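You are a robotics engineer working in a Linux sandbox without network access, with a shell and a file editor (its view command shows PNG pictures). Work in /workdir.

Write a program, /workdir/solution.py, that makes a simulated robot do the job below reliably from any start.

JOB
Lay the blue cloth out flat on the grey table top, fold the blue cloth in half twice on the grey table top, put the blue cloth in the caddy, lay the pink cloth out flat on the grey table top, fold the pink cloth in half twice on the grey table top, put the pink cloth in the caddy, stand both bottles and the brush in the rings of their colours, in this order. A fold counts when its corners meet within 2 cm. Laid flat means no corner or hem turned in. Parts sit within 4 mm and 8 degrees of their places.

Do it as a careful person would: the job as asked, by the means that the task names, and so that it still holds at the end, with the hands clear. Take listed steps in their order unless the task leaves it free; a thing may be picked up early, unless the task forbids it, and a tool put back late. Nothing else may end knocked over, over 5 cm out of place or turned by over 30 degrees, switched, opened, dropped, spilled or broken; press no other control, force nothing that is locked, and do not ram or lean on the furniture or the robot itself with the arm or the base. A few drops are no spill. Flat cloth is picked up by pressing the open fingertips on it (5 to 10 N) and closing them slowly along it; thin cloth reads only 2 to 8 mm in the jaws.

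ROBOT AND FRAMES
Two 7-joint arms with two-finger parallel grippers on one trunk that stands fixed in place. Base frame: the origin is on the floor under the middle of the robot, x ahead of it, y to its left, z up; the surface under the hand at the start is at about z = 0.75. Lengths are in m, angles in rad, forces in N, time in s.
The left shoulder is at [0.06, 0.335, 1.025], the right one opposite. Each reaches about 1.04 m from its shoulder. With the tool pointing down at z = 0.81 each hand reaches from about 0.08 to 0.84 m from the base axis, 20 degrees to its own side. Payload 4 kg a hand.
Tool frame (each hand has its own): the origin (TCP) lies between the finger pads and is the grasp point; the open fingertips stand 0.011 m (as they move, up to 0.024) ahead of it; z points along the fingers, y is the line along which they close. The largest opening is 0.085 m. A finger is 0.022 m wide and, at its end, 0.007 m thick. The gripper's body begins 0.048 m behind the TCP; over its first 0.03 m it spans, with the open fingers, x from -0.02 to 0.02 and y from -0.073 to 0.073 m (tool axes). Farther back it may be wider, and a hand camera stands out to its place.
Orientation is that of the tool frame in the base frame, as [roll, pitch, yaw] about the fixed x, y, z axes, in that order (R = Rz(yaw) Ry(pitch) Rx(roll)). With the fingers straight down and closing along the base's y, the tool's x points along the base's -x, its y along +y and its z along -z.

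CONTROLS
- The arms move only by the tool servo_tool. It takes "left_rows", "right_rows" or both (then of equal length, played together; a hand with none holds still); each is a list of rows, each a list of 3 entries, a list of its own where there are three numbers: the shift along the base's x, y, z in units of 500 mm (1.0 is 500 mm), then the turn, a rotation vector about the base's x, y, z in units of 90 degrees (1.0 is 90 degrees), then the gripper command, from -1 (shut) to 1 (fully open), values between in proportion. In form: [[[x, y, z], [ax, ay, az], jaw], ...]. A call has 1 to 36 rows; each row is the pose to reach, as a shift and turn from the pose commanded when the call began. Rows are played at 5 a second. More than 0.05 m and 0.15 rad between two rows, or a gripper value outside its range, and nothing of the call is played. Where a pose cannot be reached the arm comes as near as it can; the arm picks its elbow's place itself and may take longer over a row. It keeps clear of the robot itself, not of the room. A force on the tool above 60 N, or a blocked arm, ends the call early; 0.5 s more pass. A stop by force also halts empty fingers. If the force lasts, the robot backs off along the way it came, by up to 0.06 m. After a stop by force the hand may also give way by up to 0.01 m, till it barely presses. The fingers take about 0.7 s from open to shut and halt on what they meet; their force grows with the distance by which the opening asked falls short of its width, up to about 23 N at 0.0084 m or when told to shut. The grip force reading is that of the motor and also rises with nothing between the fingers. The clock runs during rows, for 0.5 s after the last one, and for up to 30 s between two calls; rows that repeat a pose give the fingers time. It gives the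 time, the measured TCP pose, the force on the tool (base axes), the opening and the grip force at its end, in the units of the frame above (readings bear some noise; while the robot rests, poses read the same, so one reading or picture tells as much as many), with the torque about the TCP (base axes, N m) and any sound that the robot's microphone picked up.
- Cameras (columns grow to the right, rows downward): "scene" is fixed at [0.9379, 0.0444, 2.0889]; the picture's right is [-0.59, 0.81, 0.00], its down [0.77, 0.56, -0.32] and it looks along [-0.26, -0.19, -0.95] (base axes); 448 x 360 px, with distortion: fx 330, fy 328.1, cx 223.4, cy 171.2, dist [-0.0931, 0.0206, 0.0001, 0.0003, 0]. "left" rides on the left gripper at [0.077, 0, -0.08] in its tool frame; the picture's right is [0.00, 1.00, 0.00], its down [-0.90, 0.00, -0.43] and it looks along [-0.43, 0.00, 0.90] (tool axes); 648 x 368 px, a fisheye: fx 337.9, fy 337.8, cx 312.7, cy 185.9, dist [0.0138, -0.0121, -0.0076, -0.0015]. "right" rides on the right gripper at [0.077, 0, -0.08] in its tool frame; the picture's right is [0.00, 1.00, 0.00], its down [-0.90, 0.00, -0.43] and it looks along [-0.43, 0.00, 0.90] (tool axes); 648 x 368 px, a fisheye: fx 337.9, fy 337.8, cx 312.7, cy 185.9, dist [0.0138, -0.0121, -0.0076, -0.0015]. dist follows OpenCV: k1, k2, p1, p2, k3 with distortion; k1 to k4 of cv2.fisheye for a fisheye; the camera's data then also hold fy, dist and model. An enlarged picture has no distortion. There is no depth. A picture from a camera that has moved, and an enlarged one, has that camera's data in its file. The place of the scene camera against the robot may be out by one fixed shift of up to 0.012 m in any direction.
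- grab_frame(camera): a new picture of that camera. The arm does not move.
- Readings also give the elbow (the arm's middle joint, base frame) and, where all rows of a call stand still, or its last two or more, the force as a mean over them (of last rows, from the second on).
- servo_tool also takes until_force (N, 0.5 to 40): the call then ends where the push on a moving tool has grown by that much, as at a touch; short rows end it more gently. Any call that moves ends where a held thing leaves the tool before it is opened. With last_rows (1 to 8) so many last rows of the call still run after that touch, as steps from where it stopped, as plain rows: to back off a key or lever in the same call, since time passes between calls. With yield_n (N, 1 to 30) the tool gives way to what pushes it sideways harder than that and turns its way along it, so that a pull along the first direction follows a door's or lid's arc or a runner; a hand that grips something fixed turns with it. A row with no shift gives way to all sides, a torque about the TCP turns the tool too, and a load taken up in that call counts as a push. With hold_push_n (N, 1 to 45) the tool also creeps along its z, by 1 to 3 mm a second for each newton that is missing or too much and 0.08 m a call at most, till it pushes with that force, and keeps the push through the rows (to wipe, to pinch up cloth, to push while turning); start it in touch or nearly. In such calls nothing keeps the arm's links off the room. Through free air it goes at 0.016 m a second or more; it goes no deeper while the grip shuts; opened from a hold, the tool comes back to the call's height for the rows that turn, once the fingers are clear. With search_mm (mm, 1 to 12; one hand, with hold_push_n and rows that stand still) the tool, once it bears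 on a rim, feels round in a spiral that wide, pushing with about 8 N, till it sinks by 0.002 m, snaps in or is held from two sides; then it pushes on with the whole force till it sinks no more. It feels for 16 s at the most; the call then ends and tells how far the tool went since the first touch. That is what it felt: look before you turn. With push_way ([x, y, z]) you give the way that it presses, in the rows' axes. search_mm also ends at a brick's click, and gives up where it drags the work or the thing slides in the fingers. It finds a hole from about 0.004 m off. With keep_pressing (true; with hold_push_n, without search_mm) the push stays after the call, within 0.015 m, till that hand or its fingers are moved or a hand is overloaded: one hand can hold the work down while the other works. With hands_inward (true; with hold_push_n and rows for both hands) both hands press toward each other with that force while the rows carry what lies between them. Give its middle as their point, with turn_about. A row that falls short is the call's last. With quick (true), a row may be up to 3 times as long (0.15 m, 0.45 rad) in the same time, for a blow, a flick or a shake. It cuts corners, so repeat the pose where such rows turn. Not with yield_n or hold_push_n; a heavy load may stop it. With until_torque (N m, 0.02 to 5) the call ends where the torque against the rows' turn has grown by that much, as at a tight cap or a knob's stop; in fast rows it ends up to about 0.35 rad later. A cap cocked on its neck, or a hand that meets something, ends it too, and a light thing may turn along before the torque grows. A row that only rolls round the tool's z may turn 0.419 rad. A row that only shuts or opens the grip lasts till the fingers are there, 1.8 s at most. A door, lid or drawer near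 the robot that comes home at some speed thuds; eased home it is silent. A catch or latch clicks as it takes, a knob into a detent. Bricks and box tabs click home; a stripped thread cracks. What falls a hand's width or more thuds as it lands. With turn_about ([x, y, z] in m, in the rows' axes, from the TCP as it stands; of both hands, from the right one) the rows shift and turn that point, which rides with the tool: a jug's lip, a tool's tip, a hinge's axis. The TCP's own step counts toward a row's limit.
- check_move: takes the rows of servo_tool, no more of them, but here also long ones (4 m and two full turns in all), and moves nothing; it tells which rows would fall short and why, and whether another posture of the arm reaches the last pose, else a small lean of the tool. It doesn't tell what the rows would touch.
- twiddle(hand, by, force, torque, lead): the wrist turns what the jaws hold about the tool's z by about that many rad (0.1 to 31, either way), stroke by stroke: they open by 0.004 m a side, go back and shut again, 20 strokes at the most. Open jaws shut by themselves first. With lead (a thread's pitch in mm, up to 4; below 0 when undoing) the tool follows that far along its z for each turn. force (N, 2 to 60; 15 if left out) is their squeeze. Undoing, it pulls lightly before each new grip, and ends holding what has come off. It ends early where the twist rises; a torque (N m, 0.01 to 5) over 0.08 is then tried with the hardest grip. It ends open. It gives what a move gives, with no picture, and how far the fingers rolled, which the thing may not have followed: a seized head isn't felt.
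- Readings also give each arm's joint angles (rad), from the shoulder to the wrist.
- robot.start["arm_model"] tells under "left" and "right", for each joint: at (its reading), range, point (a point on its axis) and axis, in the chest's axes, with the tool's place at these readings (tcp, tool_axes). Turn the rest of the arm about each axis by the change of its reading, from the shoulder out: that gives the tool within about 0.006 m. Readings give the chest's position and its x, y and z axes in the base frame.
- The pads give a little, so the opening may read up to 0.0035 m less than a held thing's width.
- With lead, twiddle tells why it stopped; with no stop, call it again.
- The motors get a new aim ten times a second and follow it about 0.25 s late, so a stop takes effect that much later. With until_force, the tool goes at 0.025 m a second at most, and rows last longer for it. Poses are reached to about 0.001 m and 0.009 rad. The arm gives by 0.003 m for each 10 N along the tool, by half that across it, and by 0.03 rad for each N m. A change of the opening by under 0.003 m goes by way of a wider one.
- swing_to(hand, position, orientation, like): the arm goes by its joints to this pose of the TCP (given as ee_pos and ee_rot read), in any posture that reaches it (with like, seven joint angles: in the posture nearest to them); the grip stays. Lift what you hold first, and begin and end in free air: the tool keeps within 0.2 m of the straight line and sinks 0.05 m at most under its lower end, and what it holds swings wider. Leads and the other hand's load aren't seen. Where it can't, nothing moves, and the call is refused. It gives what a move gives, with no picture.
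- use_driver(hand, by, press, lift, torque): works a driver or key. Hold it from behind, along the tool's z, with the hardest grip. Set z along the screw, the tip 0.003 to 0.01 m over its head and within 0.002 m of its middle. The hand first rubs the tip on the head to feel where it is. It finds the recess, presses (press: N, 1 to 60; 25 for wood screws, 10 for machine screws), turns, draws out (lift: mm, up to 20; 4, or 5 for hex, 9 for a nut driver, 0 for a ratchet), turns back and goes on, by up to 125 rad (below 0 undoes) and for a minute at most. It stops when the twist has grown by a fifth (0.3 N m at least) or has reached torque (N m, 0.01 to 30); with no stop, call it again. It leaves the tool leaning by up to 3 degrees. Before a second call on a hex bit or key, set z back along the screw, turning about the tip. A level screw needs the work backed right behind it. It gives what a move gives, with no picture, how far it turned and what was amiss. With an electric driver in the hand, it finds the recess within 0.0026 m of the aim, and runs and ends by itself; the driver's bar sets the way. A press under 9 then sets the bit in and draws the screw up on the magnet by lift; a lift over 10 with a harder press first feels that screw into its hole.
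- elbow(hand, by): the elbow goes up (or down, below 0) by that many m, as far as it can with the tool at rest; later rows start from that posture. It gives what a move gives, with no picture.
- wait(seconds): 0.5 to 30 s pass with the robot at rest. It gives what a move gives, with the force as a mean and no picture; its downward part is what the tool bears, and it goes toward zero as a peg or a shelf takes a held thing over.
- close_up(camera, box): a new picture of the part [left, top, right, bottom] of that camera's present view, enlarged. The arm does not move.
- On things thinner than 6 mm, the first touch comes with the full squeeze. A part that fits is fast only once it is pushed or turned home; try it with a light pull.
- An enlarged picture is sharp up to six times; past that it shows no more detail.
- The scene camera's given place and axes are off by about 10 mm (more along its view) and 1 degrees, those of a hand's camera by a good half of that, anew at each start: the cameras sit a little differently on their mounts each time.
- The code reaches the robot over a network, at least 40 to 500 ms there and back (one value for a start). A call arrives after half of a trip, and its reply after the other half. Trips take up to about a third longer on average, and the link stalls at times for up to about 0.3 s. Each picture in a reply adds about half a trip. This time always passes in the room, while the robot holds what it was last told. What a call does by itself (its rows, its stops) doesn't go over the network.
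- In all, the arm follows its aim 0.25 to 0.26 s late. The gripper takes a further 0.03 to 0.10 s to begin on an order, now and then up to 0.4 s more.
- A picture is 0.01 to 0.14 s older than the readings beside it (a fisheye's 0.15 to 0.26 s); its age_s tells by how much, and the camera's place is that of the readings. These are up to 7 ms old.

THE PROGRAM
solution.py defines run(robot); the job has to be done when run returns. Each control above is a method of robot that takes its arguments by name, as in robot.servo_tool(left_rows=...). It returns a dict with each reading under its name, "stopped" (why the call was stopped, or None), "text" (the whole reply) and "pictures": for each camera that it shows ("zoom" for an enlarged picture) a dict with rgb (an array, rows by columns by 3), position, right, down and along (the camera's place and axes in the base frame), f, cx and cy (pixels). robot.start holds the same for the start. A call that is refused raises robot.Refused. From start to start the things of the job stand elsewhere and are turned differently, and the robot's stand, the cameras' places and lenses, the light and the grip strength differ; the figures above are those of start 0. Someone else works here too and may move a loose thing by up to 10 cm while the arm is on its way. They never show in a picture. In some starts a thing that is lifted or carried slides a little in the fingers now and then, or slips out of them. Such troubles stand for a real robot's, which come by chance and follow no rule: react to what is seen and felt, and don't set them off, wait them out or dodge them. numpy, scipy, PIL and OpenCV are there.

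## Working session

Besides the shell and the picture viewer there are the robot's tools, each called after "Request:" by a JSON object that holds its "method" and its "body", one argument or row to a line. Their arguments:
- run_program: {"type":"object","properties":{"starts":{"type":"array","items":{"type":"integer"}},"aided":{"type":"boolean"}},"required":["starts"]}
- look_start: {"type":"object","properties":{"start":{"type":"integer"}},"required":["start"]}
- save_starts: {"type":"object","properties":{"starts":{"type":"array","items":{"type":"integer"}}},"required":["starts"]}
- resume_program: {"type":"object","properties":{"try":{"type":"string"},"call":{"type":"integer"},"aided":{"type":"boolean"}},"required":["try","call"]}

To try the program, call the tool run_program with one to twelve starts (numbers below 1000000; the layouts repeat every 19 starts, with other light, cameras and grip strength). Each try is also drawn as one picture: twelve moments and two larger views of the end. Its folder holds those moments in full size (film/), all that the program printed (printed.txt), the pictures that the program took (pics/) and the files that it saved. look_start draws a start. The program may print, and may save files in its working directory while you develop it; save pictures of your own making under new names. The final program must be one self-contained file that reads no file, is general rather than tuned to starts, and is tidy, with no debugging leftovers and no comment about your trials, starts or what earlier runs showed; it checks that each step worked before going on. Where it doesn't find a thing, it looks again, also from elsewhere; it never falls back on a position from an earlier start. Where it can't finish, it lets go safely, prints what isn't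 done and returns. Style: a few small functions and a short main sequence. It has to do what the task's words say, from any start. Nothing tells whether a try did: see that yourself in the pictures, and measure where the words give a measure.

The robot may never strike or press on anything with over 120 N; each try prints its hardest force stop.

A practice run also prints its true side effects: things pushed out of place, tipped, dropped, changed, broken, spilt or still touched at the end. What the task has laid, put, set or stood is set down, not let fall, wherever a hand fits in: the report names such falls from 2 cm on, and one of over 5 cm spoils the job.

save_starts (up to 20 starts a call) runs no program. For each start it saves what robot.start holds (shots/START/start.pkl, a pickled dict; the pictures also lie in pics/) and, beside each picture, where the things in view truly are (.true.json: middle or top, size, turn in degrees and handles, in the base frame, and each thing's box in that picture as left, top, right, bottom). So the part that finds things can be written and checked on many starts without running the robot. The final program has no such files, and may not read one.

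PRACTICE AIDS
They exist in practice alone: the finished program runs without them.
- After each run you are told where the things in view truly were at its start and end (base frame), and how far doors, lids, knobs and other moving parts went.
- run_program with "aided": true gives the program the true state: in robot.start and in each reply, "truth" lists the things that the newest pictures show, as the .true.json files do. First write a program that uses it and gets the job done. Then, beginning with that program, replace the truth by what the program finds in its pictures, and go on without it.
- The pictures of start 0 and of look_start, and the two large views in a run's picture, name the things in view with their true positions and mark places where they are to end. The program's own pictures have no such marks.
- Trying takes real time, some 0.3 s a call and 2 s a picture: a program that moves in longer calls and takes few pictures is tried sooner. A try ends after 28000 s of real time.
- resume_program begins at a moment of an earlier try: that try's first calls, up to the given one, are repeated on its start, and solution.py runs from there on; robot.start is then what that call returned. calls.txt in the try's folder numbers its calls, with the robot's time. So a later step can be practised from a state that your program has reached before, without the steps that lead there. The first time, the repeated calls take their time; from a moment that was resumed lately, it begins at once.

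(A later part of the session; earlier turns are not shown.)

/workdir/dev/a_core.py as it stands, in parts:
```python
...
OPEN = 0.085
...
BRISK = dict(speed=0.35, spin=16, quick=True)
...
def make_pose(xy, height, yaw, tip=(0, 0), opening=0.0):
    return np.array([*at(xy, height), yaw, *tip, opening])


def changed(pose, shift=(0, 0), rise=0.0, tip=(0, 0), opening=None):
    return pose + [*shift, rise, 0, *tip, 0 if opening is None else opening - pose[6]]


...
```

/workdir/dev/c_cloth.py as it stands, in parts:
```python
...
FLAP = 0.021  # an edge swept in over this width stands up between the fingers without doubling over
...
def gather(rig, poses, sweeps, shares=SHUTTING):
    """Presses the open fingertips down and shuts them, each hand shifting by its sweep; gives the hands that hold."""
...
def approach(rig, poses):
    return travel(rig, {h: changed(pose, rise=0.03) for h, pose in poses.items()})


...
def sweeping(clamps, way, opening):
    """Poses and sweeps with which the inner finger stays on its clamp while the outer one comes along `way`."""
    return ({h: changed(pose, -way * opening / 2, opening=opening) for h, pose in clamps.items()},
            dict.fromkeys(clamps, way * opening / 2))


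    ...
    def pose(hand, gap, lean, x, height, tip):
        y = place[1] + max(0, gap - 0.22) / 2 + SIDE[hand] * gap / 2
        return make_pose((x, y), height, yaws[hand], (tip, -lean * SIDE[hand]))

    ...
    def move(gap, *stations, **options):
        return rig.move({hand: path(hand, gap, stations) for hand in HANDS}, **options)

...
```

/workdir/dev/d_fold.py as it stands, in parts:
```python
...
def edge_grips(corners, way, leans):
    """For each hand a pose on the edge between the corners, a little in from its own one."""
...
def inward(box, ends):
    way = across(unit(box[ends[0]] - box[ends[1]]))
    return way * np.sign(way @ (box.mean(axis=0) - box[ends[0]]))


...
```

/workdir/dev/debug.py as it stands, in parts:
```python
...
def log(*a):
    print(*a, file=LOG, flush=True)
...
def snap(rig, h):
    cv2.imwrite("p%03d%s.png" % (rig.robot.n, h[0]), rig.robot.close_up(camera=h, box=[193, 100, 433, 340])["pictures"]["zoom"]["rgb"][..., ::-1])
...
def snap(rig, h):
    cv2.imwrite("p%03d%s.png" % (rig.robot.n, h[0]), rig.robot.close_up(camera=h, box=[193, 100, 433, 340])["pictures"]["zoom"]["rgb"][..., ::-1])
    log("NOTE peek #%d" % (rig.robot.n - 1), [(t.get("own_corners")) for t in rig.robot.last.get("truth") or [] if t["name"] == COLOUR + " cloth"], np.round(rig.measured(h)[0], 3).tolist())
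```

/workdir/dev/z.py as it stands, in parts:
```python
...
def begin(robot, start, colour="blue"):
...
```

```bash
cd /workdir; cat dev/d_fold.py dev/z.py dev/x_blue.py dev/debug.py dev/mk.sh dev/brief.py dev/all.py
```

```text
# ---------------------------------------------------------------- folding and stowing

def edge_grips(corners, way, leans):
    """For each hand a pose on the edge between the corners, a little in from its own one."""
    grips = {}
    for hand, corner, lean in zip(HANDS, corners, leans):
        back = across(way) * np.sign((corner - corners.mean(axis=0)) @ across(way))
        grips[hand] = leaning(corner - INSET * back, nearest(bearing(-back), 140 * SIDE[hand]), back, lean)
    return grips


def take_edge(rig, grips, way, depth):
    """Sweeps that much of an edge into the fingers, or a little more where it must; tells whether they hold it."""
    for extra in (0, 0.004, 0.01):
        clamps = {h: changed(grip, (depth + extra) * way) for h, grip in grips.items()}
        poses, sweeps = sweeping(clamps, way, depth + extra + 0.012)
        if not extra and not approach(rig, poses):
            break
        held = gather(rig, poses, sweeps)
        grips = {h: grip for h, grip in grips.items() if h not in held}
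        if not grips:
            return True
    return False


def lay_over(rig, lays):
    """Carries the held edge in an arc to these poses; tells whether both hands kept it."""
    arc = ((0.2, 0.055), (0.5, 0.075), (0.8, 0.045), (1, 0.012), (1, 0))
    starts = {h: changed(rig.pose[h], rise=lays[h][2] - rig.pose[h][2]) for h in HANDS}
    rig.move({h: [reaching(h, changed(starts[h] + share * (lays[h] - starts[h]), rise=rise)) for share, rise in arc]
              for h in HANDS}, speed=0.1)
    return all(holds_cloth(rig, hand) for hand in HANDS)


def lay_poses(corners, goals, way, leans, height):
    """Where the hands must hold the edge for its corners to fall on the goals."""
    shrink = min(1, norm(corners[0] - corners[1]) / norm(goals[0] - goals[1]))
    grips = edge_grips(goals.mean(axis=0) + shrink * (goals - goals.mean(axis=0)), way, leans)
    return {h: changed(grips[h], -FLAP * way, height) for h in HANDS}


def inward(box, ends):
    way = across(unit(box[ends[0]] - box[ends[1]]))
    return way * np.sign(way @ (box.mean(axis=0) - box[ends[0]]))


def ripple(rig, box):
    """Leaves a small arch in the right hem, so that its near corner rises with the upper layer in the second fold."""
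    way = inward(box, (3, 0))
    clamp = changed(edge_grips(box[[3, 0]], way, (0, 0))["right"], 0.042 * way - 0.01 * across(way))
    poses, sweeps = sweeping({"right": clamp}, way, 0.036)
    if approach(rig, poses):
        gather(rig, poses, sweeps, (*SHUTTING, *np.linspace(1, RIPPLE, 6)))


def fold(rig, box, ends, goals, least_lean, height):
    """Takes the box's corners `ends`, with the left and the right hand, and lays them on the corners `goals`."""
    def leans(sides, way):
        return [next((lean for lean in range(least_lean, 28, 4) if in_reach(
            h, changed(edge_grips(box[sides], way, (lean, lean))[h], -0.01 * way, 0.03))), least_lean) for h in HANDS]
    way, back = inward(box, ends), inward(box, goals)
    if not take_edge(rig, edge_grips(box[ends], way, leans(ends, way)), way, FLAP):
        return False
    snap(rig, "right")
    kept = lay_over(rig, lay_poses(box[ends], box[goals], -back, leans(goals, back), height))
    let_go(rig, HANDS, -back, FLAP)
    snap(rig, "right")
    return kept


def stow(rig, box, caddy, along):
    """Takes the folded cloth by its last fold and draws it over the caddy's rim, to lie that far along the caddy."""
    way = inward(box, (0, 1))
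    grip = make_pose(box[:2].mean(axis=0), 0, nearest(bearing(way) + 90, -180))
    grip[4:6] = grip_pose("right", grip[:2] + 0.04 * way, grip[3], across(way), range(0, 40, 4))[4:6]
    if not take_edge(rig, {"right": grip}, way, 0.027):
        return False
    snap(rig, "right")
    stations = ((0.2, 0.15), (0.14, 0.13), (0.06, 0.115), (-0.03, 0.035), (-0.045, 0.014))
    path = [changed(rig.pose["right"], 0.03 * way, 0.05), changed(rig.pose["right"], 0.04 * way, 0.13),
            *(make_pose(on_caddy(caddy, (along, side)), height, nearest(caddy[2], -180, 180)) for side, height in stations)]
    rig.move({"right": [reaching("right", pose) for pose in path]}, speed=0.1)
    pose = changed(rig.pose["right"], opening=0.022)
    return rig.move({"right": [pose, pose, pose, changed(pose, rise=0.05)]}, speed=0.05)


def is_folded(outline, width):
    """Whether the outline is a clean box half a cloth deep and that wide."""
    sides, gaps, stray = box_faults(outline, fit_box(outline))
    return np.abs(sides - [CLOTH / 2, width] * 2).max() < 0.022 and stray < 0.02


def fold_and_stow(rig, colour, place, caddy, along):
    box = fit_box(flatten(rig, colour, place, caddy[0] - 0.222))
    ripple(rig, box)
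    fold(rig, fit_box(see_cloth(rig, colour, place)), [2, 1], [3, 0], 4, 0.007)
    outline = see_cloth(rig, colour, place - [CLOTH / 4, 0])
    if not is_folded(outline, CLOTH):
        return False
    fold(rig, fit_box(outline), [1, 0], [2, 3], 12, 0.01)
    outline = see_cloth(rig, colour, place + [-CLOTH / 4, CLOTH / 4])
    if not is_folded(outline, CLOTH / 2):
        return False
    stow(rig, fit_box(outline), caddy, along)
    return is_folded(see_cloth(rig, colour, on_caddy(caddy, (along, 0))), CLOTH / 2)

ROUNDS = 10
INSET = 0.02
RIPPLE = 0.2
MOUNTS = {5: {'left': [-0.0033, -0.0028, -0.001, 0.0024, 0.0049, -0.0039], 'right': [0.0019, 0.0077, -0.0041, -0.0022, 0.0107, -0.0108]}, 9: {'left': [0.0056, 0.0004, -0.0068, 0.0039, -0.0059, 0.0197], 'right': [0.0003, 0.0002, -0.0003, -0.0114, 0.0015, -0.0073]}, 16: {'left': [0.001, 0.0007, -0.0047, -0.009, 0.0004, 0.0024], 'right': [0.0033, -0.0067, -0.0078, 0.0034, -0.005, -0.0175]}, 14: {'left': [0.0002, -0.0002, 0.0037, 0.0047, 0.0064, -0.0019], 'right': [-0.0042, -0.0012, 0.0008, -0.0048, 0.005, -0.0046]}, 2: {'left': [0.0015, -0.0032, 0.0071, 0.0079, -0.0051, 0.0023], 'right': [0.0035, 0.0004, 0.0045, -0.0041, -0.0042, 0.0024]}, 11: {'left': [-0.0018, -0.0026, -0.0044, 0.0014, -0.0034, 0.0038], 'right': [-0.0031, -0.0031, 0.0031, -0.0082, 0.0048, 0.0028]}}
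CADDY = {5: [0.5209, -0.2146, 0.4038], 9: [0.5719, -0.3145, 0.4717], 16: [0.6212, -0.1664, 0.8169], 14: [0.5713, -0.2144, 0.8067], 2: [0.4718, -0.1649, 0.1758], 11: [0.5226, -0.364, 0.237]}
def begin(robot, start, colour="blue"):
    global COLOUR
    COLOUR = colour
    rig = Rig(robot)
    rig.mount = {h: np.array(m) for h, m in MOUNTS[start].items()}
    caddy = np.array(CADDY[start])
    place = np.array([max(0.52, caddy[0] - 0.06), caddy[1] + 0.3]); rig.between = place[1]
    return rig, caddy, place, colour
def run(robot):
    global COLOUR
    rig = Rig(robot)
    caddy = find_caddy(rig, SHOULDER["right"][:2] + [0.55, 0])
    place = np.array([max(0.52, caddy[0] - 0.06), max(-0.03, caddy[1] + 0.3)]); rig.between = place[1]
    if locate_cloth(rig, "pink")[1] < place[1] + 0.3:
        fetch(rig, "pink", caddy[:2] + [0.25, 0.69], caddy[:2] + [0.06, 0.69])
    COLOUR = "blue"
    fetch(rig, "blue", place + [0, -0.13], place + [0, 0.13])
    xy = middle(see_cloth(rig, "blue", place))
    for hand in HANDS:
        calibrate(rig, hand, xy)
    fold_and_stow(rig, "blue", place, find_caddy(rig, caddy[:2]), 0.082)


# ---- practice only
import time, pickle, sys
LOG = open("log.txt", "w")
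KEPT = []
def log(*a):
    print(*a, file=LOG, flush=True)
def truth(name, things=None):
    return next((t for t in (things or KEPT[-1]["truth"] or []) if t["name"] == name), None)
def dump():
    pickle.dump(KEPT[-1], open("k%03d.pkl" % (len(KEPT) - 1), "wb"))
def fmt(v):
    if isinstance(v, Rig): return ""
    if isinstance(v, Part): return v.colour
    if isinstance(v, np.ndarray): return str(np.round(v, 4).tolist()) if v.size < 13 else "arr"
    if isinstance(v, dict): return "pic" if "rgb" in v else "{" + ", ".join(f"{fmt(k)}: {fmt(x)}" for k, x in v.items()) + "}"
    if isinstance(v, (list, tuple)): return "(" + ", ".join(map(fmt, v)) + ")"
    if isinstance(v, float): return "%.4f" % v
    return "" if callable(v) else str(v)
class Spy:
    def __init__(self, robot):
        self.r, self.start, self.Refused, self.n, self.t0 = robot, robot.start, robot.Refused, 0, time.time()
    def __getattr__(self, name):
        def call(**k):
            r = getattr(self.r, name)(**k); self.n += 1; self.last = r
            if name in ("swing_to", "elbow"): log("  SWING", k)
            for line in r["text"].split("\n"):
                if "sound" in line or "heard" in line or "thud" in line: log("  SOUND", line)
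            return r
        return call
_move, _picture = Rig.move, Rig.picture
def move(self, paths, *a, **k):
    ok = _move(self, paths, *a, **k)
    for h, p in paths.items():
        log("   #%d t=%.0f w%.0f" % (self.robot.n, self.reply["time"], time.time() - self.robot.t0), sys._getframe(1).f_code.co_name, h, "%.3f %.3f %.3f %.0f %.0f %.0f %.3f" % tuple(p[-1]), "miss %.0f" % (1000 * self.miss(h, p[-1])), "w", self.width(h), "F", self.reply[h + "_wrist_force"], "q", *np.round(self.reply[h + "_joint angles"], 1), "elb %.2f" % self.reply[h + "_elbow"][1], "" if ok else "NOTOK", (self.reply["stopped"] or "")[8:80])
    if not ok and "until_force" not in k: log("     TEXT", " | ".join(l for l in self.reply["text"].split("\n") if not l.startswith(("left_", "right_", "chest", "time")))[:500])
    return ok
def picture(self, camera, box=None):
    pic = _picture(self, camera, box)
    if KEPT: KEPT[-1] = None
    KEPT.append({**{k: v for k, v in pic.items() if k != "rgb"}, "camera": camera, "truth": self.robot.last.get("truth"), "png": cv2.imencode(".jpg", pic["rgb"][..., ::-1], [cv2.IMWRITE_JPEG_QUALITY, 97, cv2.IMWRITE_JPEG_SAMPLING_FACTOR, cv2.IMWRITE_JPEG_SAMPLING_FACTOR_444])[1], "call": self.robot.n, "by": [sys._getframe(i).f_code.co_name for i in (1, 2, 3)]})
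    log("   #%d pic" % self.robot.n, len(KEPT) - 1, camera); dump()
    return pic
Rig.move, Rig.picture = move, picture
def trace(name, after=None):
    f = globals().get(name)
    if f is None: return
    def g(*a, **k):
        r = f(*a, **k)
        log(name, fmt(a), "->", fmt(r))
        if after: after(a, r)
        return r
    globals()[name] = g
def after_see(a, r):
    t = truth(a[1] + " cloth") or {}
    KEPT[-1].update(centre=middle(r), colour=a[1]); dump()
    log("SEEN k%03d #%d t=%.0f %s cover %.2f" % (len(KEPT) - 1, a[0].robot.n, a[0].reply["time"], a[1], area(r) / 0.26 ** 2), [np.round(np.array(v) * 1000).astype(int).tolist() for v in box_faults(r, fit_box(r))], t.get("own_corners"), t.get("lies_open"), t.get("top_z"))
def after_pinch(a, r):
    log("WIDTHS", [a[0].width(h) for h in a[1]])
    if KEPT: KEPT[-1].setdefault("marks", []).extend(p[:2] for p in a[1].values()); KEPT[-1]["note"] = " ".join("%s%.1f" % (h[0], 1000 * a[0].width(h)) for h in a[1]); dump()
trace("see_cloth", after_see); trace("gather", after_pinch); trace("calibrate", lambda a, r: log("MOUNT", fmt(a[0].mount)))
for _n in ("spread", "locate_cloth", "part_in", "ring_in", "caddy_in", "pick_part", "seat_part", "raise_part"): trace(_n)
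_run = run
def run(robot):
    try: _run(Spy(robot))
    except Exception:
        import traceback; log("NOTE CRASH", traceback.format_exc().split("\n")[-2]); log(traceback.format_exc())
def peek(rig):
    rig.picture("scene")
    log("NOTE peek #%d" % rig.robot.n, [(t.get("own_corners")) for t in KEPT[-1]["truth"] or [] if t["name"] == COLOUR + " cloth"], [np.round(rig.measured(h)[0], 3).tolist() for h in HANDS])
    for h in (): cv2.imwrite("p%03d%s.png" % (rig.robot.n, h[0]), rig.robot.close_up(camera=h, box=[193, 128, 433, 368])["pictures"]["zoom"]["rgb"][..., ::-1])
def snap(rig, h):
    cv2.imwrite("p%03d%s.png" % (rig.robot.n, h[0]), rig.robot.close_up(camera=h, box=[193, 100, 433, 340])["pictures"]["zoom"]["rgb"][..., ::-1])
def watch(rig, xy, height=0.13):
    rig.move({"left": [reaching("left", make_pose(np.add(xy, (0, 0.2)), height, 270, (0, -45), OPEN))]}, **BRISK)
def side(rig):
    m = rig.robot.close_up(camera="left", box=[140, 0, 486, 346])["pictures"]["zoom"]["rgb"][::-1, ::-1, ::-1]
    cv2.imwrite("p%03ds.png" % rig.robot.n, m)
    log("NOTE peek #%d" % rig.robot.n, [(t.get("own_corners")) for t in rig.robot.last.get("truth") or [] if t["name"] == COLOUR + " cloth"], np.round(rig.measured("right")[0], 3).tolist())
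def snap(rig, h):
    cv2.imwrite("p%03d%s.png" % (rig.robot.n, h[0]), rig.robot.close_up(camera=h, box=[193, 100, 433, 340])["pictures"]["zoom"]["rgb"][..., ::-1])
    log("NOTE peek #%d" % (rig.robot.n - 1), [(t.get("own_corners")) for t in rig.robot.last.get("truth") or [] if t["name"] == COLOUR + " cloth"], np.round(rig.measured(h)[0], 3).tolist())
cd /workdir; cat dev/[a-h]_*.py "$@" dev/debug.py > solution.py; python3 -c "import solution"; rm -f log.txt; python3 -m pyflakes solution.py 2>/dev/null | grep -v redefinition
import sys,re,glob,numpy as np,itertools
n=sys.argv[1] if len(sys.argv)>1 else sorted(glob.glob('/workdir/runs/*'))[-1].split('/')[-1][:3]
for d in sorted(glob.glob(f'/workdir/runs/{n}*')):
    out=[];col=None
    for l in open(d+'/log.txt'):
        w=l.split()
        if l.startswith('SEEN'):
            if w[4]!=col: col=w[4]; out.append('\n  '+col+' '+w[3])
            s='%s%s:%s'%(w[1][1:].lstrip('0'),w[2],w[6][2:] if w[6][0]=='0' else '100')
            m=re.findall(r'\[\[.*?\]\]|\[\[.*?\d\]',l[l.index(']',l.index(']',l.index(']')+1)+1):])
            if m:
                c=np.array(eval(m[0])); D=np.linalg.norm(c[:,None]-c[None],axis=2)*1000
                e=min((D[0,1],D[2,3]),(D[1,2],D[0,3]),key=max)
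                if D.max()<70: s+='{F2 %.0f/%.0f}'%(D.max(),1000*np.linalg.norm((c[:,None]-c[None])[...,:2],axis=2).max())
                elif max(e)<45: s+='{F1 %.0f,%.0f}'%e
                elif float(w[6])>0.9: s+='{%s z%.0f}'%(w[-2][2:],(float(w[-1])-.75)*1000)
            out.append(s)
        elif l.startswith('WIDTHS'): out.append('w'+','.join('%.1f'%(1000*x) for x in eval(l[7:])))
        elif 'NOTOK' in l and 'changed by as much' not in l and int(w[13])>20: out.append('!%s %s %s m%s %s'%(w[0],w[3],w[4][0],w[13],l.split('NOTOK')[1].strip()[22:50]))
        elif 'SWING' in l: out.append('S'+w[2][1])
        elif l.startswith('NOTE') and 'peek' not in l and 'File' not in l and '~~' not in l and '^^' not in l: out.append('('+l[5:90].strip()+')')
        elif 'SOUND' in l: out.append(l.strip()[:60])
    print(d.split('/')[-1],*out)
import sys; sys.path.insert(0,'/workdir/dev')
from ortho import *
cols,n,span=int(sys.argv[1]),int(sys.argv[2]),float(sys.argv[3]); ims=[]
for d in sys.argv[4:]:
    items=[]
    for f in glob.glob(d+'/k*.pkl'):
        p=load(f)
        if 'centre' in p: items.append((p['call'],ortho(p,n,span),os.path.basename(f)[:-4]+' '+p.get('note','')))
    for f in glob.glob(d+'/p[0-9]*.png'): items.append((int(os.path.basename(f)[1:4]),cv2.resize(cv2.imread(f),(n,n),interpolation=cv2.INTER_AREA),os.path.basename(f)[:-4]))
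    for _,m,t in sorted(items,key=lambda i:i[0]): cv2.putText(m,d.split('/')[-1].replace('start','')+' '+t,(3,12),0,0.42,(0,255,0),1); ims.append(m)
    ims+=[ims[0]*0]*(-len(ims)%cols)
cv2.imwrite('/workdir/pics/m.png',np.vstack([np.hstack(ims[i:i+cols]) for i in range(0,len(ims),cols)]))
```

```bash
cd /workdir; python3 dev/brief.py 050; grep -h "NOTE peek" runs/050_start{2,5,6,11,16}/log.txt | cut -c1-220; python3 dev/all.py 8 200 0.4 runs/050_start2 runs/050_start5 runs/050_start6
```

```text
050_start0 
  pink t=18 4#12:24 w2.8 
  blue t=44 6#24:32 w2.2 7#34:41 18#67:40 w1.6,1.9 20#81:60 (propped [0.0084, 0.0085]) w6.9,2.3 21#93:100{96 z13} w2.4,2.1 22#104:97{94 z15} w29.1 23#111:96{93 z15} (propped [0.0053, 0.0071]) w2.5,0.0 (propped [0.0068]) w1.8 24#127:42
050_start11 
  pink t=18 4#12:27 w2.2 !#22 travel l m82  the arm was blocked (upper  
  blue t=55 8#28:30 w2.2 9#38:33 20#71:32 w0.0,1.8 21#82:38 (propped [0.0083]) w1.9,2.4 23#97:45 (propped [0.0084]) w2.2,2.5 !#103 move l m77 the arm was blocked (upper a !#103 move r m74 the arm was blocked (upper a !#104 move l m296 the arm was blocked (upper a !#104 move r m293 the arm was blocked (upper a 25#111:34 (propped [0.0102]) w2.1,1.8 26#123:70 w1.7,2.0 27#134:98{97 z13} w28.9 28#141:97{95 z13} w2.0,2.1 29#152:50{F1 15,17} (propped [0.0048]) w2.1,2.0 30#164:26 w2.6 31#175:25{F2 43/42}
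050_start14 
  pink t=15 4#12:27 (propped [0.0089]) w7.5 
  blue t=41 6#25:33 w2.1 7#35:37 18#68:37 (propped [0.007]) w1.9,2.3 19#80:59 (propped [0.0063]) w1.9,2.4 20#92:70 !#93 travel l m109  !#93 travel r m88  21#96:70 !#97 travel l m98  !#97 travel r m91  22#100:70 w2.0,2.0 23#111:88 (propped [0.0084]) w7.7,1.9 24#123:86 (propped [0.0089]) w1.7,2.1 !#131 move l m399 the held thing left the tool !#131 move r m400 the held thing left the tool Sr (CRASH <run_path>.Unfinished: the blue cloth is not to be seen)
050_start16 
  blue t=14 4#12:29 w2.0 5#22:36 16#55:37 (propped [0.008]) w1.6,1.9 18#70:57 w1.9,2.1 19#81:55 (propped [0.0081]) w1.9,2.5 20#93:81 w2.1,1.8 21#104:98{95 z13} w28.4 22#111:96{94 z13} w1.9,1.1 23#122:51{F1 12,39} w2.2,1.4 24#133:27{F2 50/50} (propped [0.0063]) w1.3 25#145:28{F1 38,18}
050_start2 
  pink t=13 4#12:31 w1.9 
  blue t=42 6#24:29 w2.3 7#34:37 18#67:36 (propped [0.006, 0.007]) w2.0,1.7 19#79:73 (propped [0.0052]) w1.6,2.0 20#91:97{95 z16} w28.3 21#98:96{94 z16} w2.1,1.6 22#109:50{F1 11,2} w0.8,2.1 w2.1 23#123:27 (propped [0.0059]) w2.4 24#135:29{F2 35/34}
050_start5 
  pink t=16 4#12:31 (propped [0.0061]) w2.1 
  blue t=52 8#29:27 w1.8 9#39:45 20#72:46 (propped [0.0085]) w2.0,2.8 21#84:68 (propped [0.0057]) w2.2,2.0 22#96:96{94 z14} w28.9 23#103:96{93 z14} w1.5,1.6 24#114:50{F1 17,13} w2.4,1.7 25#125:26 w2.9 26#136:25{F2 21/21}
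050_start6 
  pink t=15 4#12:26 (propped [0.0089]) w3.1 
  blue t=47 6#25:26 w2.4 7#35:37 18#68:34 w3.2,2.3 19#79:51 w1.9,2.2 20#90:100{97 z13} w28.8 21#97:99{95 z13} (propped [0.0052]) w1.6,2.1 22#109:51{F1 2,16} (propped [0.0055]) w1.4,1.4 23#121:27{F2 47/47} w2.3 24#132:28{F2 34/34}
050_start9 
  pink t=19 4#12:31 w2.1 
  blue t=46 6#24:31 w2.0 7#34:52 18#67:51 (propped [0.008]) w1.5,1.7 20#82:61 (propped [0.0052, 0.0065]) w2.7,2.4 21#94:74 (propped [0.008]) w2.0,2.9 22#106:90 (propped [0.0066]) w2.3,2.0 23#118:98{96 z14} w2.0,2.1 24#129:95{93 z17} (propped [0.0064]) w2.4,2.8 25#141:98{96 z16} w2.7,2.1 26#152:94{91 z14} (propped [0.0065]) w2.1,2.1 27#164:97{95 z20} (propped [0.0082, 0.0067]) w1.8,2.2 28#176:96{93 z15} w2.8,2.5 (CRASH <run_path>.Unfinished: the blue cloth does not lie flat)
NOTE peek #102 [[[0.407, -0.003, 0.751], [0.633, 0.019, 0.786], [0.626, 0.266, 0.776], [0.401, 0.26, 0.753]]] [0.632, 0.027, 0.77]
NOTE peek #105 [[[0.401, -0.002, 0.752], [0.404, 0.009, 0.753], [0.401, 0.26, 0.755], [0.401, 0.262, 0.754]]] [0.398, 0.018, 0.788]
NOTE peek #116 [[[0.419, -0.005, 0.761], [0.412, 0.019, 0.771], [0.395, 0.252, 0.753], [0.398, 0.252, 0.753]]] [0.421, 0.019, 0.774]
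NOTE peek #119 [[[0.434, 0.188, 0.76], [0.408, 0.291, 0.76], [0.393, 0.262, 0.751], [0.396, 0.254, 0.751]]] [0.417, 0.271, 0.793]
NOTE peek #128 [[[0.425, 0.184, 0.769], [0.405, 0.292, 0.76], [0.392, 0.264, 0.752], [0.395, 0.257, 0.751]]] [0.455, 0.171, 0.77]
NOTE peek #107 [[[0.613, -0.035, 0.769], [0.39, -0.019, 0.751], [0.411, 0.243, 0.751], [0.629, 0.227, 0.785]]] [0.615, -0.013, 0.769]
NOTE peek #110 [[[0.399, -0.021, 0.764], [0.388, -0.017, 0.752], [0.406, 0.243, 0.751], [0.395, 0.237, 0.753]]] [0.38, 0.0, 0.787]
NOTE peek #118 [[[0.399, 0.006, 0.781], [0.398, -0.021, 0.751], [0.411, 0.241, 0.751], [0.401, 0.236, 0.753]]] [0.414, 0.005, 0.774]
NOTE peek #121 [[[0.402, 0.251, 0.751], [0.468, 0.145, 0.76], [0.41, 0.242, 0.751], [0.397, 0.238, 0.752]]] [0.415, 0.25, 0.792]
NOTE peek #129 [[[0.398, 0.257, 0.753], [0.47, 0.15, 0.77], [0.41, 0.251, 0.751], [0.397, 0.246, 0.751]]] [0.458, 0.145, 0.772]
NOTE peek #102 [[[0.669, 0.18, 0.776], [0.437, 0.173, 0.751], [0.448, -0.092, 0.751], [0.68, -0.078, 0.77]]] [0.679, -0.059, 0.771]
NOTE peek #105 [[[0.437, 0.17, 0.752], [0.436, 0.172, 0.751], [0.441, -0.095, 0.751], [0.449, -0.09, 0.764]]] [0.438, -0.071, 0.787]
NOTE peek #114 [[[0.44, 0.166, 0.752], [0.438, 0.167, 0.751], [0.44, -0.095, 0.751], [0.462, -0.071, 0.773]]] [0.462, -0.07, 0.774]
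NOTE peek #117 [[[0.439, 0.172, 0.753], [0.437, 0.168, 0.751], [0.432, 0.126, 0.753], [0.45, 0.168, 0.752]]] [0.454, 0.181, 0.793]
NOTE peek #125 [[[0.437, 0.174, 0.753], [0.434, 0.171, 0.751], [0.429, 0.129, 0.752], [0.448, 0.171, 0.752]]] [0.498, 0.066, 0.771]
NOTE peek #145 [[[0.412, -0.175, 0.751], [0.641, -0.156, 0.771], [0.637, 0.092, 0.771], [0.407, 0.086, 0.751]]] [0.64, -0.145, 0.771]
NOTE peek #148 [[[0.396, -0.172, 0.751], [0.403, -0.164, 0.762], [0.396, 0.084, 0.761], [0.409, 0.088, 0.751]]] [0.398, -0.152, 0.788]
NOTE peek #157 [[[0.4, -0.179, 0.751], [0.411, -0.155, 0.783], [0.397, 0.081, 0.761], [0.41, 0.085, 0.751]]] [0.415, -0.155, 0.774]
NOTE peek #160 [[[0.464, -0.003, 0.757], [0.411, 0.085, 0.754], [0.391, 0.09, 0.755], [0.408, 0.093, 0.751]]] [0.418, 0.097, 0.793]
NOTE peek #168 [[[0.467, 0.018, 0.766], [0.399, 0.077, 0.754], [0.378, 0.08, 0.753], [0.395, 0.085, 0.751]]] [0.461, -0.012, 0.772]
NOTE peek #115 [[[0.471, -0.029, 0.751], [0.439, 0.232, 0.751], [0.66, 0.257, 0.776], [0.674, 0.012, 0.783]]] [0.674, 0.018, 0.771]
NOTE peek #118 [[[0.468, -0.03, 0.751], [0.435, 0.231, 0.751], [0.437, 0.243, 0.751], [0.437, -0.006, 0.751]]] [0.439, 0.001, 0.788]
NOTE peek #126 [[[0.477, -0.033, 0.751], [0.439, 0.228, 0.751], [0.442, 0.24, 0.751], [0.438, -0.003, 0.774]]] [0.466, -0.007, 0.773]
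NOTE peek #129 [[[0.476, 0.212, 0.764], [0.435, 0.228, 0.751], [0.437, 0.24, 0.751], [0.428, 0.226, 0.764]]] [0.457, 0.249, 0.792]
NOTE peek #138 [[[0.474, 0.232, 0.764], [0.431, 0.241, 0.751], [0.433, 0.254, 0.751], [0.425, 0.24, 0.765]]] [0.51, 0.136, 0.77]
```

View /workdir/pics/m.png

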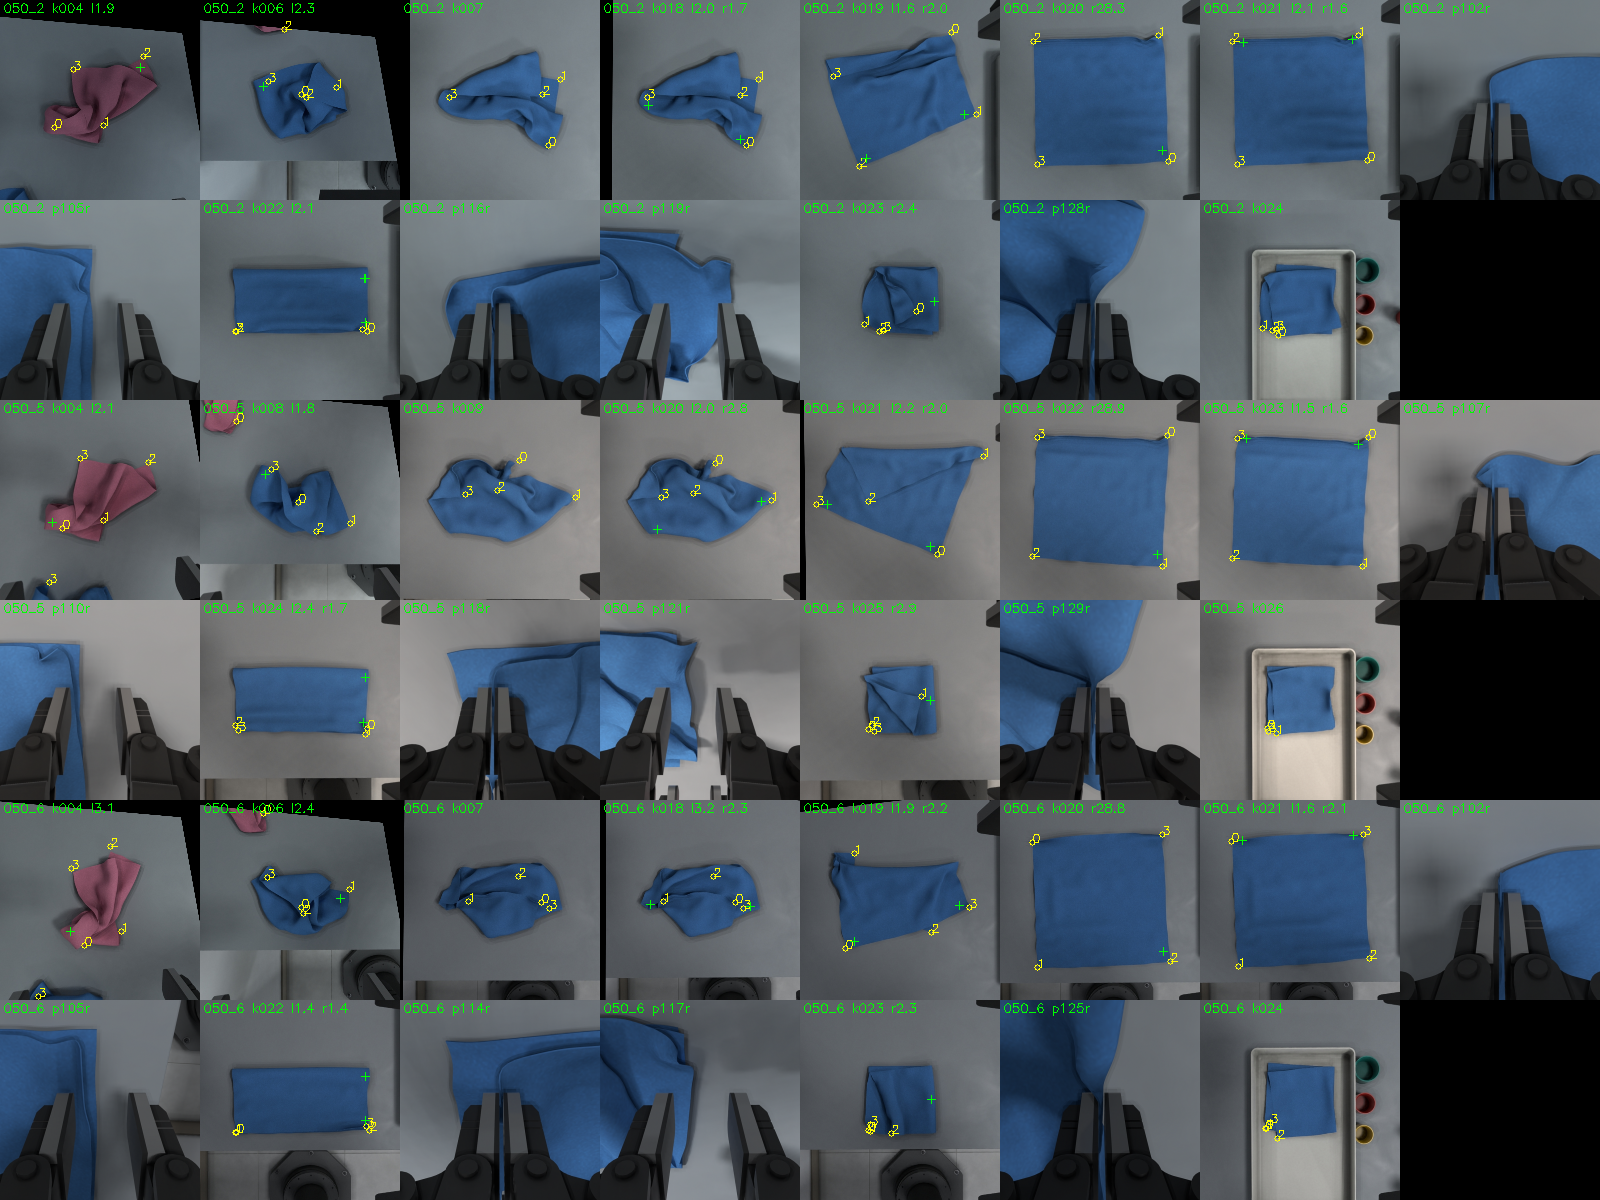

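```bash
cd /workdir; python3 dev/brief.py 043 | cut -c1-420; cat dev/x.py dev/v.sh dev/sub.py; grep -n "def let_go" -A8 dev/old/c_cloth_043.py; grep -n "def gather" -A16 dev/old/c_cloth_043.py; nproc
```

```text
043_start11 
  pink t=17 4#12:27 w8.2 
  blue t=41 6#24:30 w2.3 7#34:45 18#67:44 w1.7,2.0 20#81:45 w2.0,2.2 21#92:71 w1.8,2.2 22#103:91{89 z21} w2.3,2.0 23#114:100{97 z16} w2.0,2.2 24#125:100{97 z12} w2.3,2.0 25#136:100{98 z15} !#137 travel l m107  Sr 26#141:100{98 z15} w1.8,2.2 27#150:52{F1 11,22} w1.5,1.8 (b 883) w1.7 (b 1595) w1.8 (b 2472) !#164 travel r m135 : the arm was blocked (hand  !#164 travel l m240 : the arm was blocked (hand  Sl 32#170:49
043_start14 
  pink t=14 4#12:27 w1.9 
  blue t=38 6#24:33 w1.9 7#34:40 18#67:40 w1.8,1.8 19#78:72 w0.0,10.3 20#89:46 w2.1,7.2 22#103:58 w2.2,1.9 23#114:99{97 z14} w2.1,2.1 24#125:90 w2.1,1.9 25#136:98{97 z15} Sr w33.7 26#144:97{95 z14} w1.5,1.5 27#153:46{F1 45,20} w1.8,1.9 (b 1211) w3.8 (b 0) !#164 lay_over l m53  !#164 lay_over r m47  Sl 31#170:25{F2 47/34} w2.4 32#180:25{F2 68/52}
043_start16 
  blue t=14 4#12:29 w2.0 5#22:42 16#55:43 w2.0,2.4 17#66:48 w2.1,2.5 18#77:74 w2.0,2.1 19#88:100{97 z14} Sr w34.0 20#96:99{95 z14} w1.4,1.2 21#105:51{F1 2,9} !#106 travel l m113  !#106 travel r m110  22#109:51{F1 2,9}
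043_start2 
  pink t=13 4#12:31 w2.3 
  blue t=42 6#24:29 w2.4 8#37:45 19#70:45 w2.0,8.4 20#81:80 w1.4,1.7 21#92:99{96 z22} w8.7,1.8 22#103:100{98 z13} Sr w33.9 23#111:100{96 z13} w1.9,1.4 24#120:51{F1 2,12} w1.9,1.7 (b 1535) w1.2 (b 1630) w2.1 (b 521) !#134 travel r m121 : the arm was blocked (hand  !#134 travel l m247 : the arm was blocked (hand  Sl !#138 travel r m60  29#140:44
043_start5 
  pink t=15 4#12:31 w1.7 
  blue t=46 8#28:27 w1.7 9#38:46 20#71:47 w2.2,2.0 21#83:99{97 z14} w2.2,2.1 22#94:100{97 z23} w1.9,2.5 23#105:100{98 z15} w1.8,2.1 24#116:100{97 z17} Sr w33.7 25#124:98{95 z17} w1.5,1.8 26#133:51{F1 19,9} w1.5,1.7 (b 963) w2.3 (b 1653) w2.5 (b 0) !#148 lay_over l m46  the arm was blocked (upper  !#148 lay_over r m39  the arm was blocked (upper  !#150 second_fold l m39 the arm was blocked (upper a !#150 second_fold r
043_start9 
  pink t=19 4#12:31 w2.3 
  blue t=51 6#24:31 w1.9 7#34:50 18#67:50 w1.6,2.8 19#78:67 w1.5,1.8 20#89:99{96 z23} w2.1,1.9 21#100:98{95 z22} w1.3,2.0 22#111:100{98 z13} w1.9,1.5 23#122:100{99 z24} w1.9,0.0 24#133:59 w8.4,1.3 26#147:51 w1.9,2.6 27#158:98{96 z13} w34.1 28#165:98{95 z13} w2.5,1.8 29#174:50{F1 8,19} !#175 travel l m104  !#175 travel r m103  30#178:50{F1 8,19}
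def run(robot):
    rig, caddy, place, colour = begin(robot, 16)
    box = np.array([[.458, -.014], [.587, -.014], [.577, .254], [.448, .252]])
    way, corners = inward(box, (0, 1)), box[[1, 0]]
    grips = {h: changed(g, tip=TIP * way) for h, g in edge_grips(corners, way, (12, 12)).items()}
    depths = take_edge(rig, grips, way, (DEPTH,), lambda hand: True)
    snap(rig, "right")
    way = -inward(box, (3, 2))
    lays = lay_poses(corners, box[[2, 3]], way, (8, 16), depths, 0.01)
    lay_over(rig, lays)
    snap(rig, "right")
    for shift, rise in WIPE:
        rig.move({h: [changed(lays[h], (0.02 + shift) * way, rise, opening=0.04)] for h in HANDS}, speed=0.05)
        snap(rig, "right")
    see_cloth(rig, colour, [0.52, 0.19])
cd /workdir; ds=$(ls -d runs/* | tail -${4:-1}); for d in $ds; do python3 dev/brief.py $(basename $d); grep -h "NOTE peek\|^SEEN" $d/log.txt | sed 's/0\.\([0-9]\)/.\1/g; s/, / /g' | cut -c1-200; done; python3 dev/all.py ${1:-3} ${2:-400} ${3:-0.32} $ds
def sub(f, *pairs):
    f='/workdir/dev/'+f; s=open(f).read()
    for a,b in pairs:
        assert a in s, (f,a)
        s=s.replace(a,b)
    open(f,'w').write(s)
def redo(f, name, text):
    import re
    f='/workdir/dev/'+f; s=open(f).read()
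    m=re.search(r'^def %s\(.*?(?=^\S|\Z)' % name, s[0:], re.S|re.M)
    i=s.index('\ndef %s(' % name)+1
    m=re.search(r'\n\n\n(?=\S)', s[i:]); j=i+m.start() if m else len(s)-1
    s=s[:i]+text.strip('\n')+s[j:] if text.strip() else s[:i-3]+s[j:]
    open(f,'w').write(s)
187:def let_go(rig, hands, way):
188-    rig.move({hand: wiping(rig.pose[hand], way) for hand in hands}, speed=0.07)
189-
190-
191-def trail(rig, hand, start, end):
192-    """Lets the cloth hang from one hand, then draws it out on the table from start to end."""
193-    way, yaw = unit(end - start), nearest(bearing(end - start) + 90, 205 * SIDE[hand], 180)
194-    up = changed(rig.pose[hand], 0.25 * (start - rig.pose[hand][:2]), 0.22)
195-    top = make_pose(start, 0.37, yaw, 25 * outward(hand, start))
147:def gather(rig, poses, sweeps, shares=SHUTTING):
148-    """Presses the open fingertips down and shuts them, each hand shifting by its sweep; gives the hands that hold."""
149-    rig.move({h: [changed(pose, rise=0.002 - drawn_back(pose[6]))] for h, pose in poses.items()}, speed=0.05)
150-
151-    def closing(hand, share):
152-        pose = poses[hand]
153-        rise = rig.pose[hand][2] - pose[2] + drawn_back(pose[6]) - drawn_back((1 - share) * pose[6])
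154-        return changed(pose, share * sweeps.get(hand, np.zeros(2)), rise, opening=(1 - share) * pose[6])
155-    rig.move({h: [closing(h, share) for share in shares] for h in poses}, hold_push_n=10 if sweeps else 8)
156-    rig.move({h: [changed(rig.pose[h], rise=0.025)] for h in poses}, speed=0.1)
157-    return [hand for hand in poses if holds_cloth(rig, hand)]
158-
159-
160-def approach(rig, poses):
161-    return travel(rig, {h: changed(pose, rise=0.03) for h, pose in poses.items()})
162-
163-
2
```

```bash
cd /workdir; cat > dev/x.py <<'E'
def rside(rig):
    m = rig.robot.close_up(camera="right", box=[140, 0, 486, 346])["pictures"]["zoom"]["rgb"][..., ::-1]
    cv2.imwrite("p%03ds.png" % rig.robot.n, m)
    log("NOTE peek #%d" % rig.robot.n, [(t.get("own_corners")) for t in rig.robot.last.get("truth") or [] if t["name"] == COLOUR + " cloth"])
def run(robot):
    rig, caddy, place, colour = begin(robot, 16)
    box = np.array([[.458, -.014], [.587, -.014], [.577, .254], [.448, .252]])
    way, corners = inward(box, (0, 1)), box[[1, 0]]
    grips = edge_grips(corners, way, (12, 12))
    clamps = {h: changed(grip, FLAP * way) for h, grip in grips.items()}
    poses, sweeps = sweeping(clamps, way, FLAP + 0.012)
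    approach(rig, poses)
    rig.move({"right": [make_pose((0.5, -0.13), 0.09, -270, (0, 35), OPEN)]}, **BRISK)
    rside(rig)
    gather(rig, {"left": poses["left"]}, sweeps)
    rside(rig)
    rig.move({"left": [changed(rig.pose["left"], rise=-0.018)]}, speed=0.05)
    rside(rig)
    rig.move({"right": [changed(poses["right"], rise=0.05)]}, **BRISK)
    gather(rig, {"right": poses["right"]}, sweeps)
    snap(rig, "right")
E
sh dev/mk.sh dev/z.py dev/x.py
```

```text
(no output)
```

Request:
{"method": "resume_program", "body": {
  "try": "043_start16",
  "call": 105,
  "aided": true
}}

```text
start 16: the program ran to its end; ended at 233 s after 15 calls; force stops 0; side effects: blue cloth is still touched; picture: runs/051_start16/film.png
truly, at the start (base frame, m): blue cloth middle [0.509, 0.434, 0.771], its own corners [[0.515, 0.445, 0.751], [0.514, 0.364, 0.754], [0.488, 0.458, 0.79], [0.587, 0.515, 0.751]], 27% lying open; grey table top top [0.8, 0.1, 0.75], turned 90.0 degrees; caddy top [0.622, -0.165, 0.754], turned -90.0 degrees; pink cloth middle [0.743, 0.467, 0.765], its own corners [[0.669, 0.495, 0.751], [0.732, 0.446, 0.751], [0.868, 0.435, 0.751], [0.806, 0.519, 0.753]], 26% lying open; spray bottle middle [0.497, -0.365, 0.81], turned -149.0 degrees; polish bottle middle [0.756, -0.383, 0.795], turned 154.0 degrees; dusting brush middle [0.596, -0.387, 0.798], turned 62.0 degrees; panel caddy middle [0.622, -0.188, 0.77], turned -90.0 degrees
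truly, at the end (base frame, m): blue cloth middle [0.517, 0.118, 0.754], its own corners [[0.47, 0.008, 0.778], [0.469, 0.007, 0.772], [0.447, 0.241, 0.76], [0.454, 0.246, 0.759]], 47% lying open; grey table top top [0.8, 0.1, 0.75], turned 90.0 degrees; caddy top [0.622, -0.165, 0.754], turned -90.0 degrees; pink cloth middle [0.743, 0.467, 0.765], its own corners [[0.669, 0.495, 0.751], [0.732, 0.446, 0.751], [0.868, 0.435, 0.751], [0.806, 0.519, 0.753]], 26% lying open; spray bottle middle [0.497, -0.365, 0.81], turned -149.0 degrees; polish bottle middle [0.756, -0.383, 0.795], turned 154.0 degrees; dusting brush middle [0.596, -0.387, 0.798], turned 62.0 degrees; panel caddy middle [0.622, -0.188, 0.77], turned -90.0 degrees
```

```bash
cd /workdir; sh dev/v.sh 4 400
```

```text
051_start16 w1.6 (propped [0.0059]) w2.5
NOTE peek #3 [[[.458 -.012 .755] [.459 -.014 .755] [.446 .247 .76] [.453 .252 .759]]]
NOTE peek #7 [[[.462 -.018 .756] [.472 -.02 .756] [.449 .243 .76] [.456 .248 .759]]]
NOTE peek #9 [[[.462 -.018 .755] [.47 -.019 .755] [.449 .243 .76] [.456 .248 .759]]]
NOTE peek #14 [[[.47 .008 .778] [.469 .007 .772] [.447 .241 .76] [.454 .246 .759]]] [.479 .008 .77]
```

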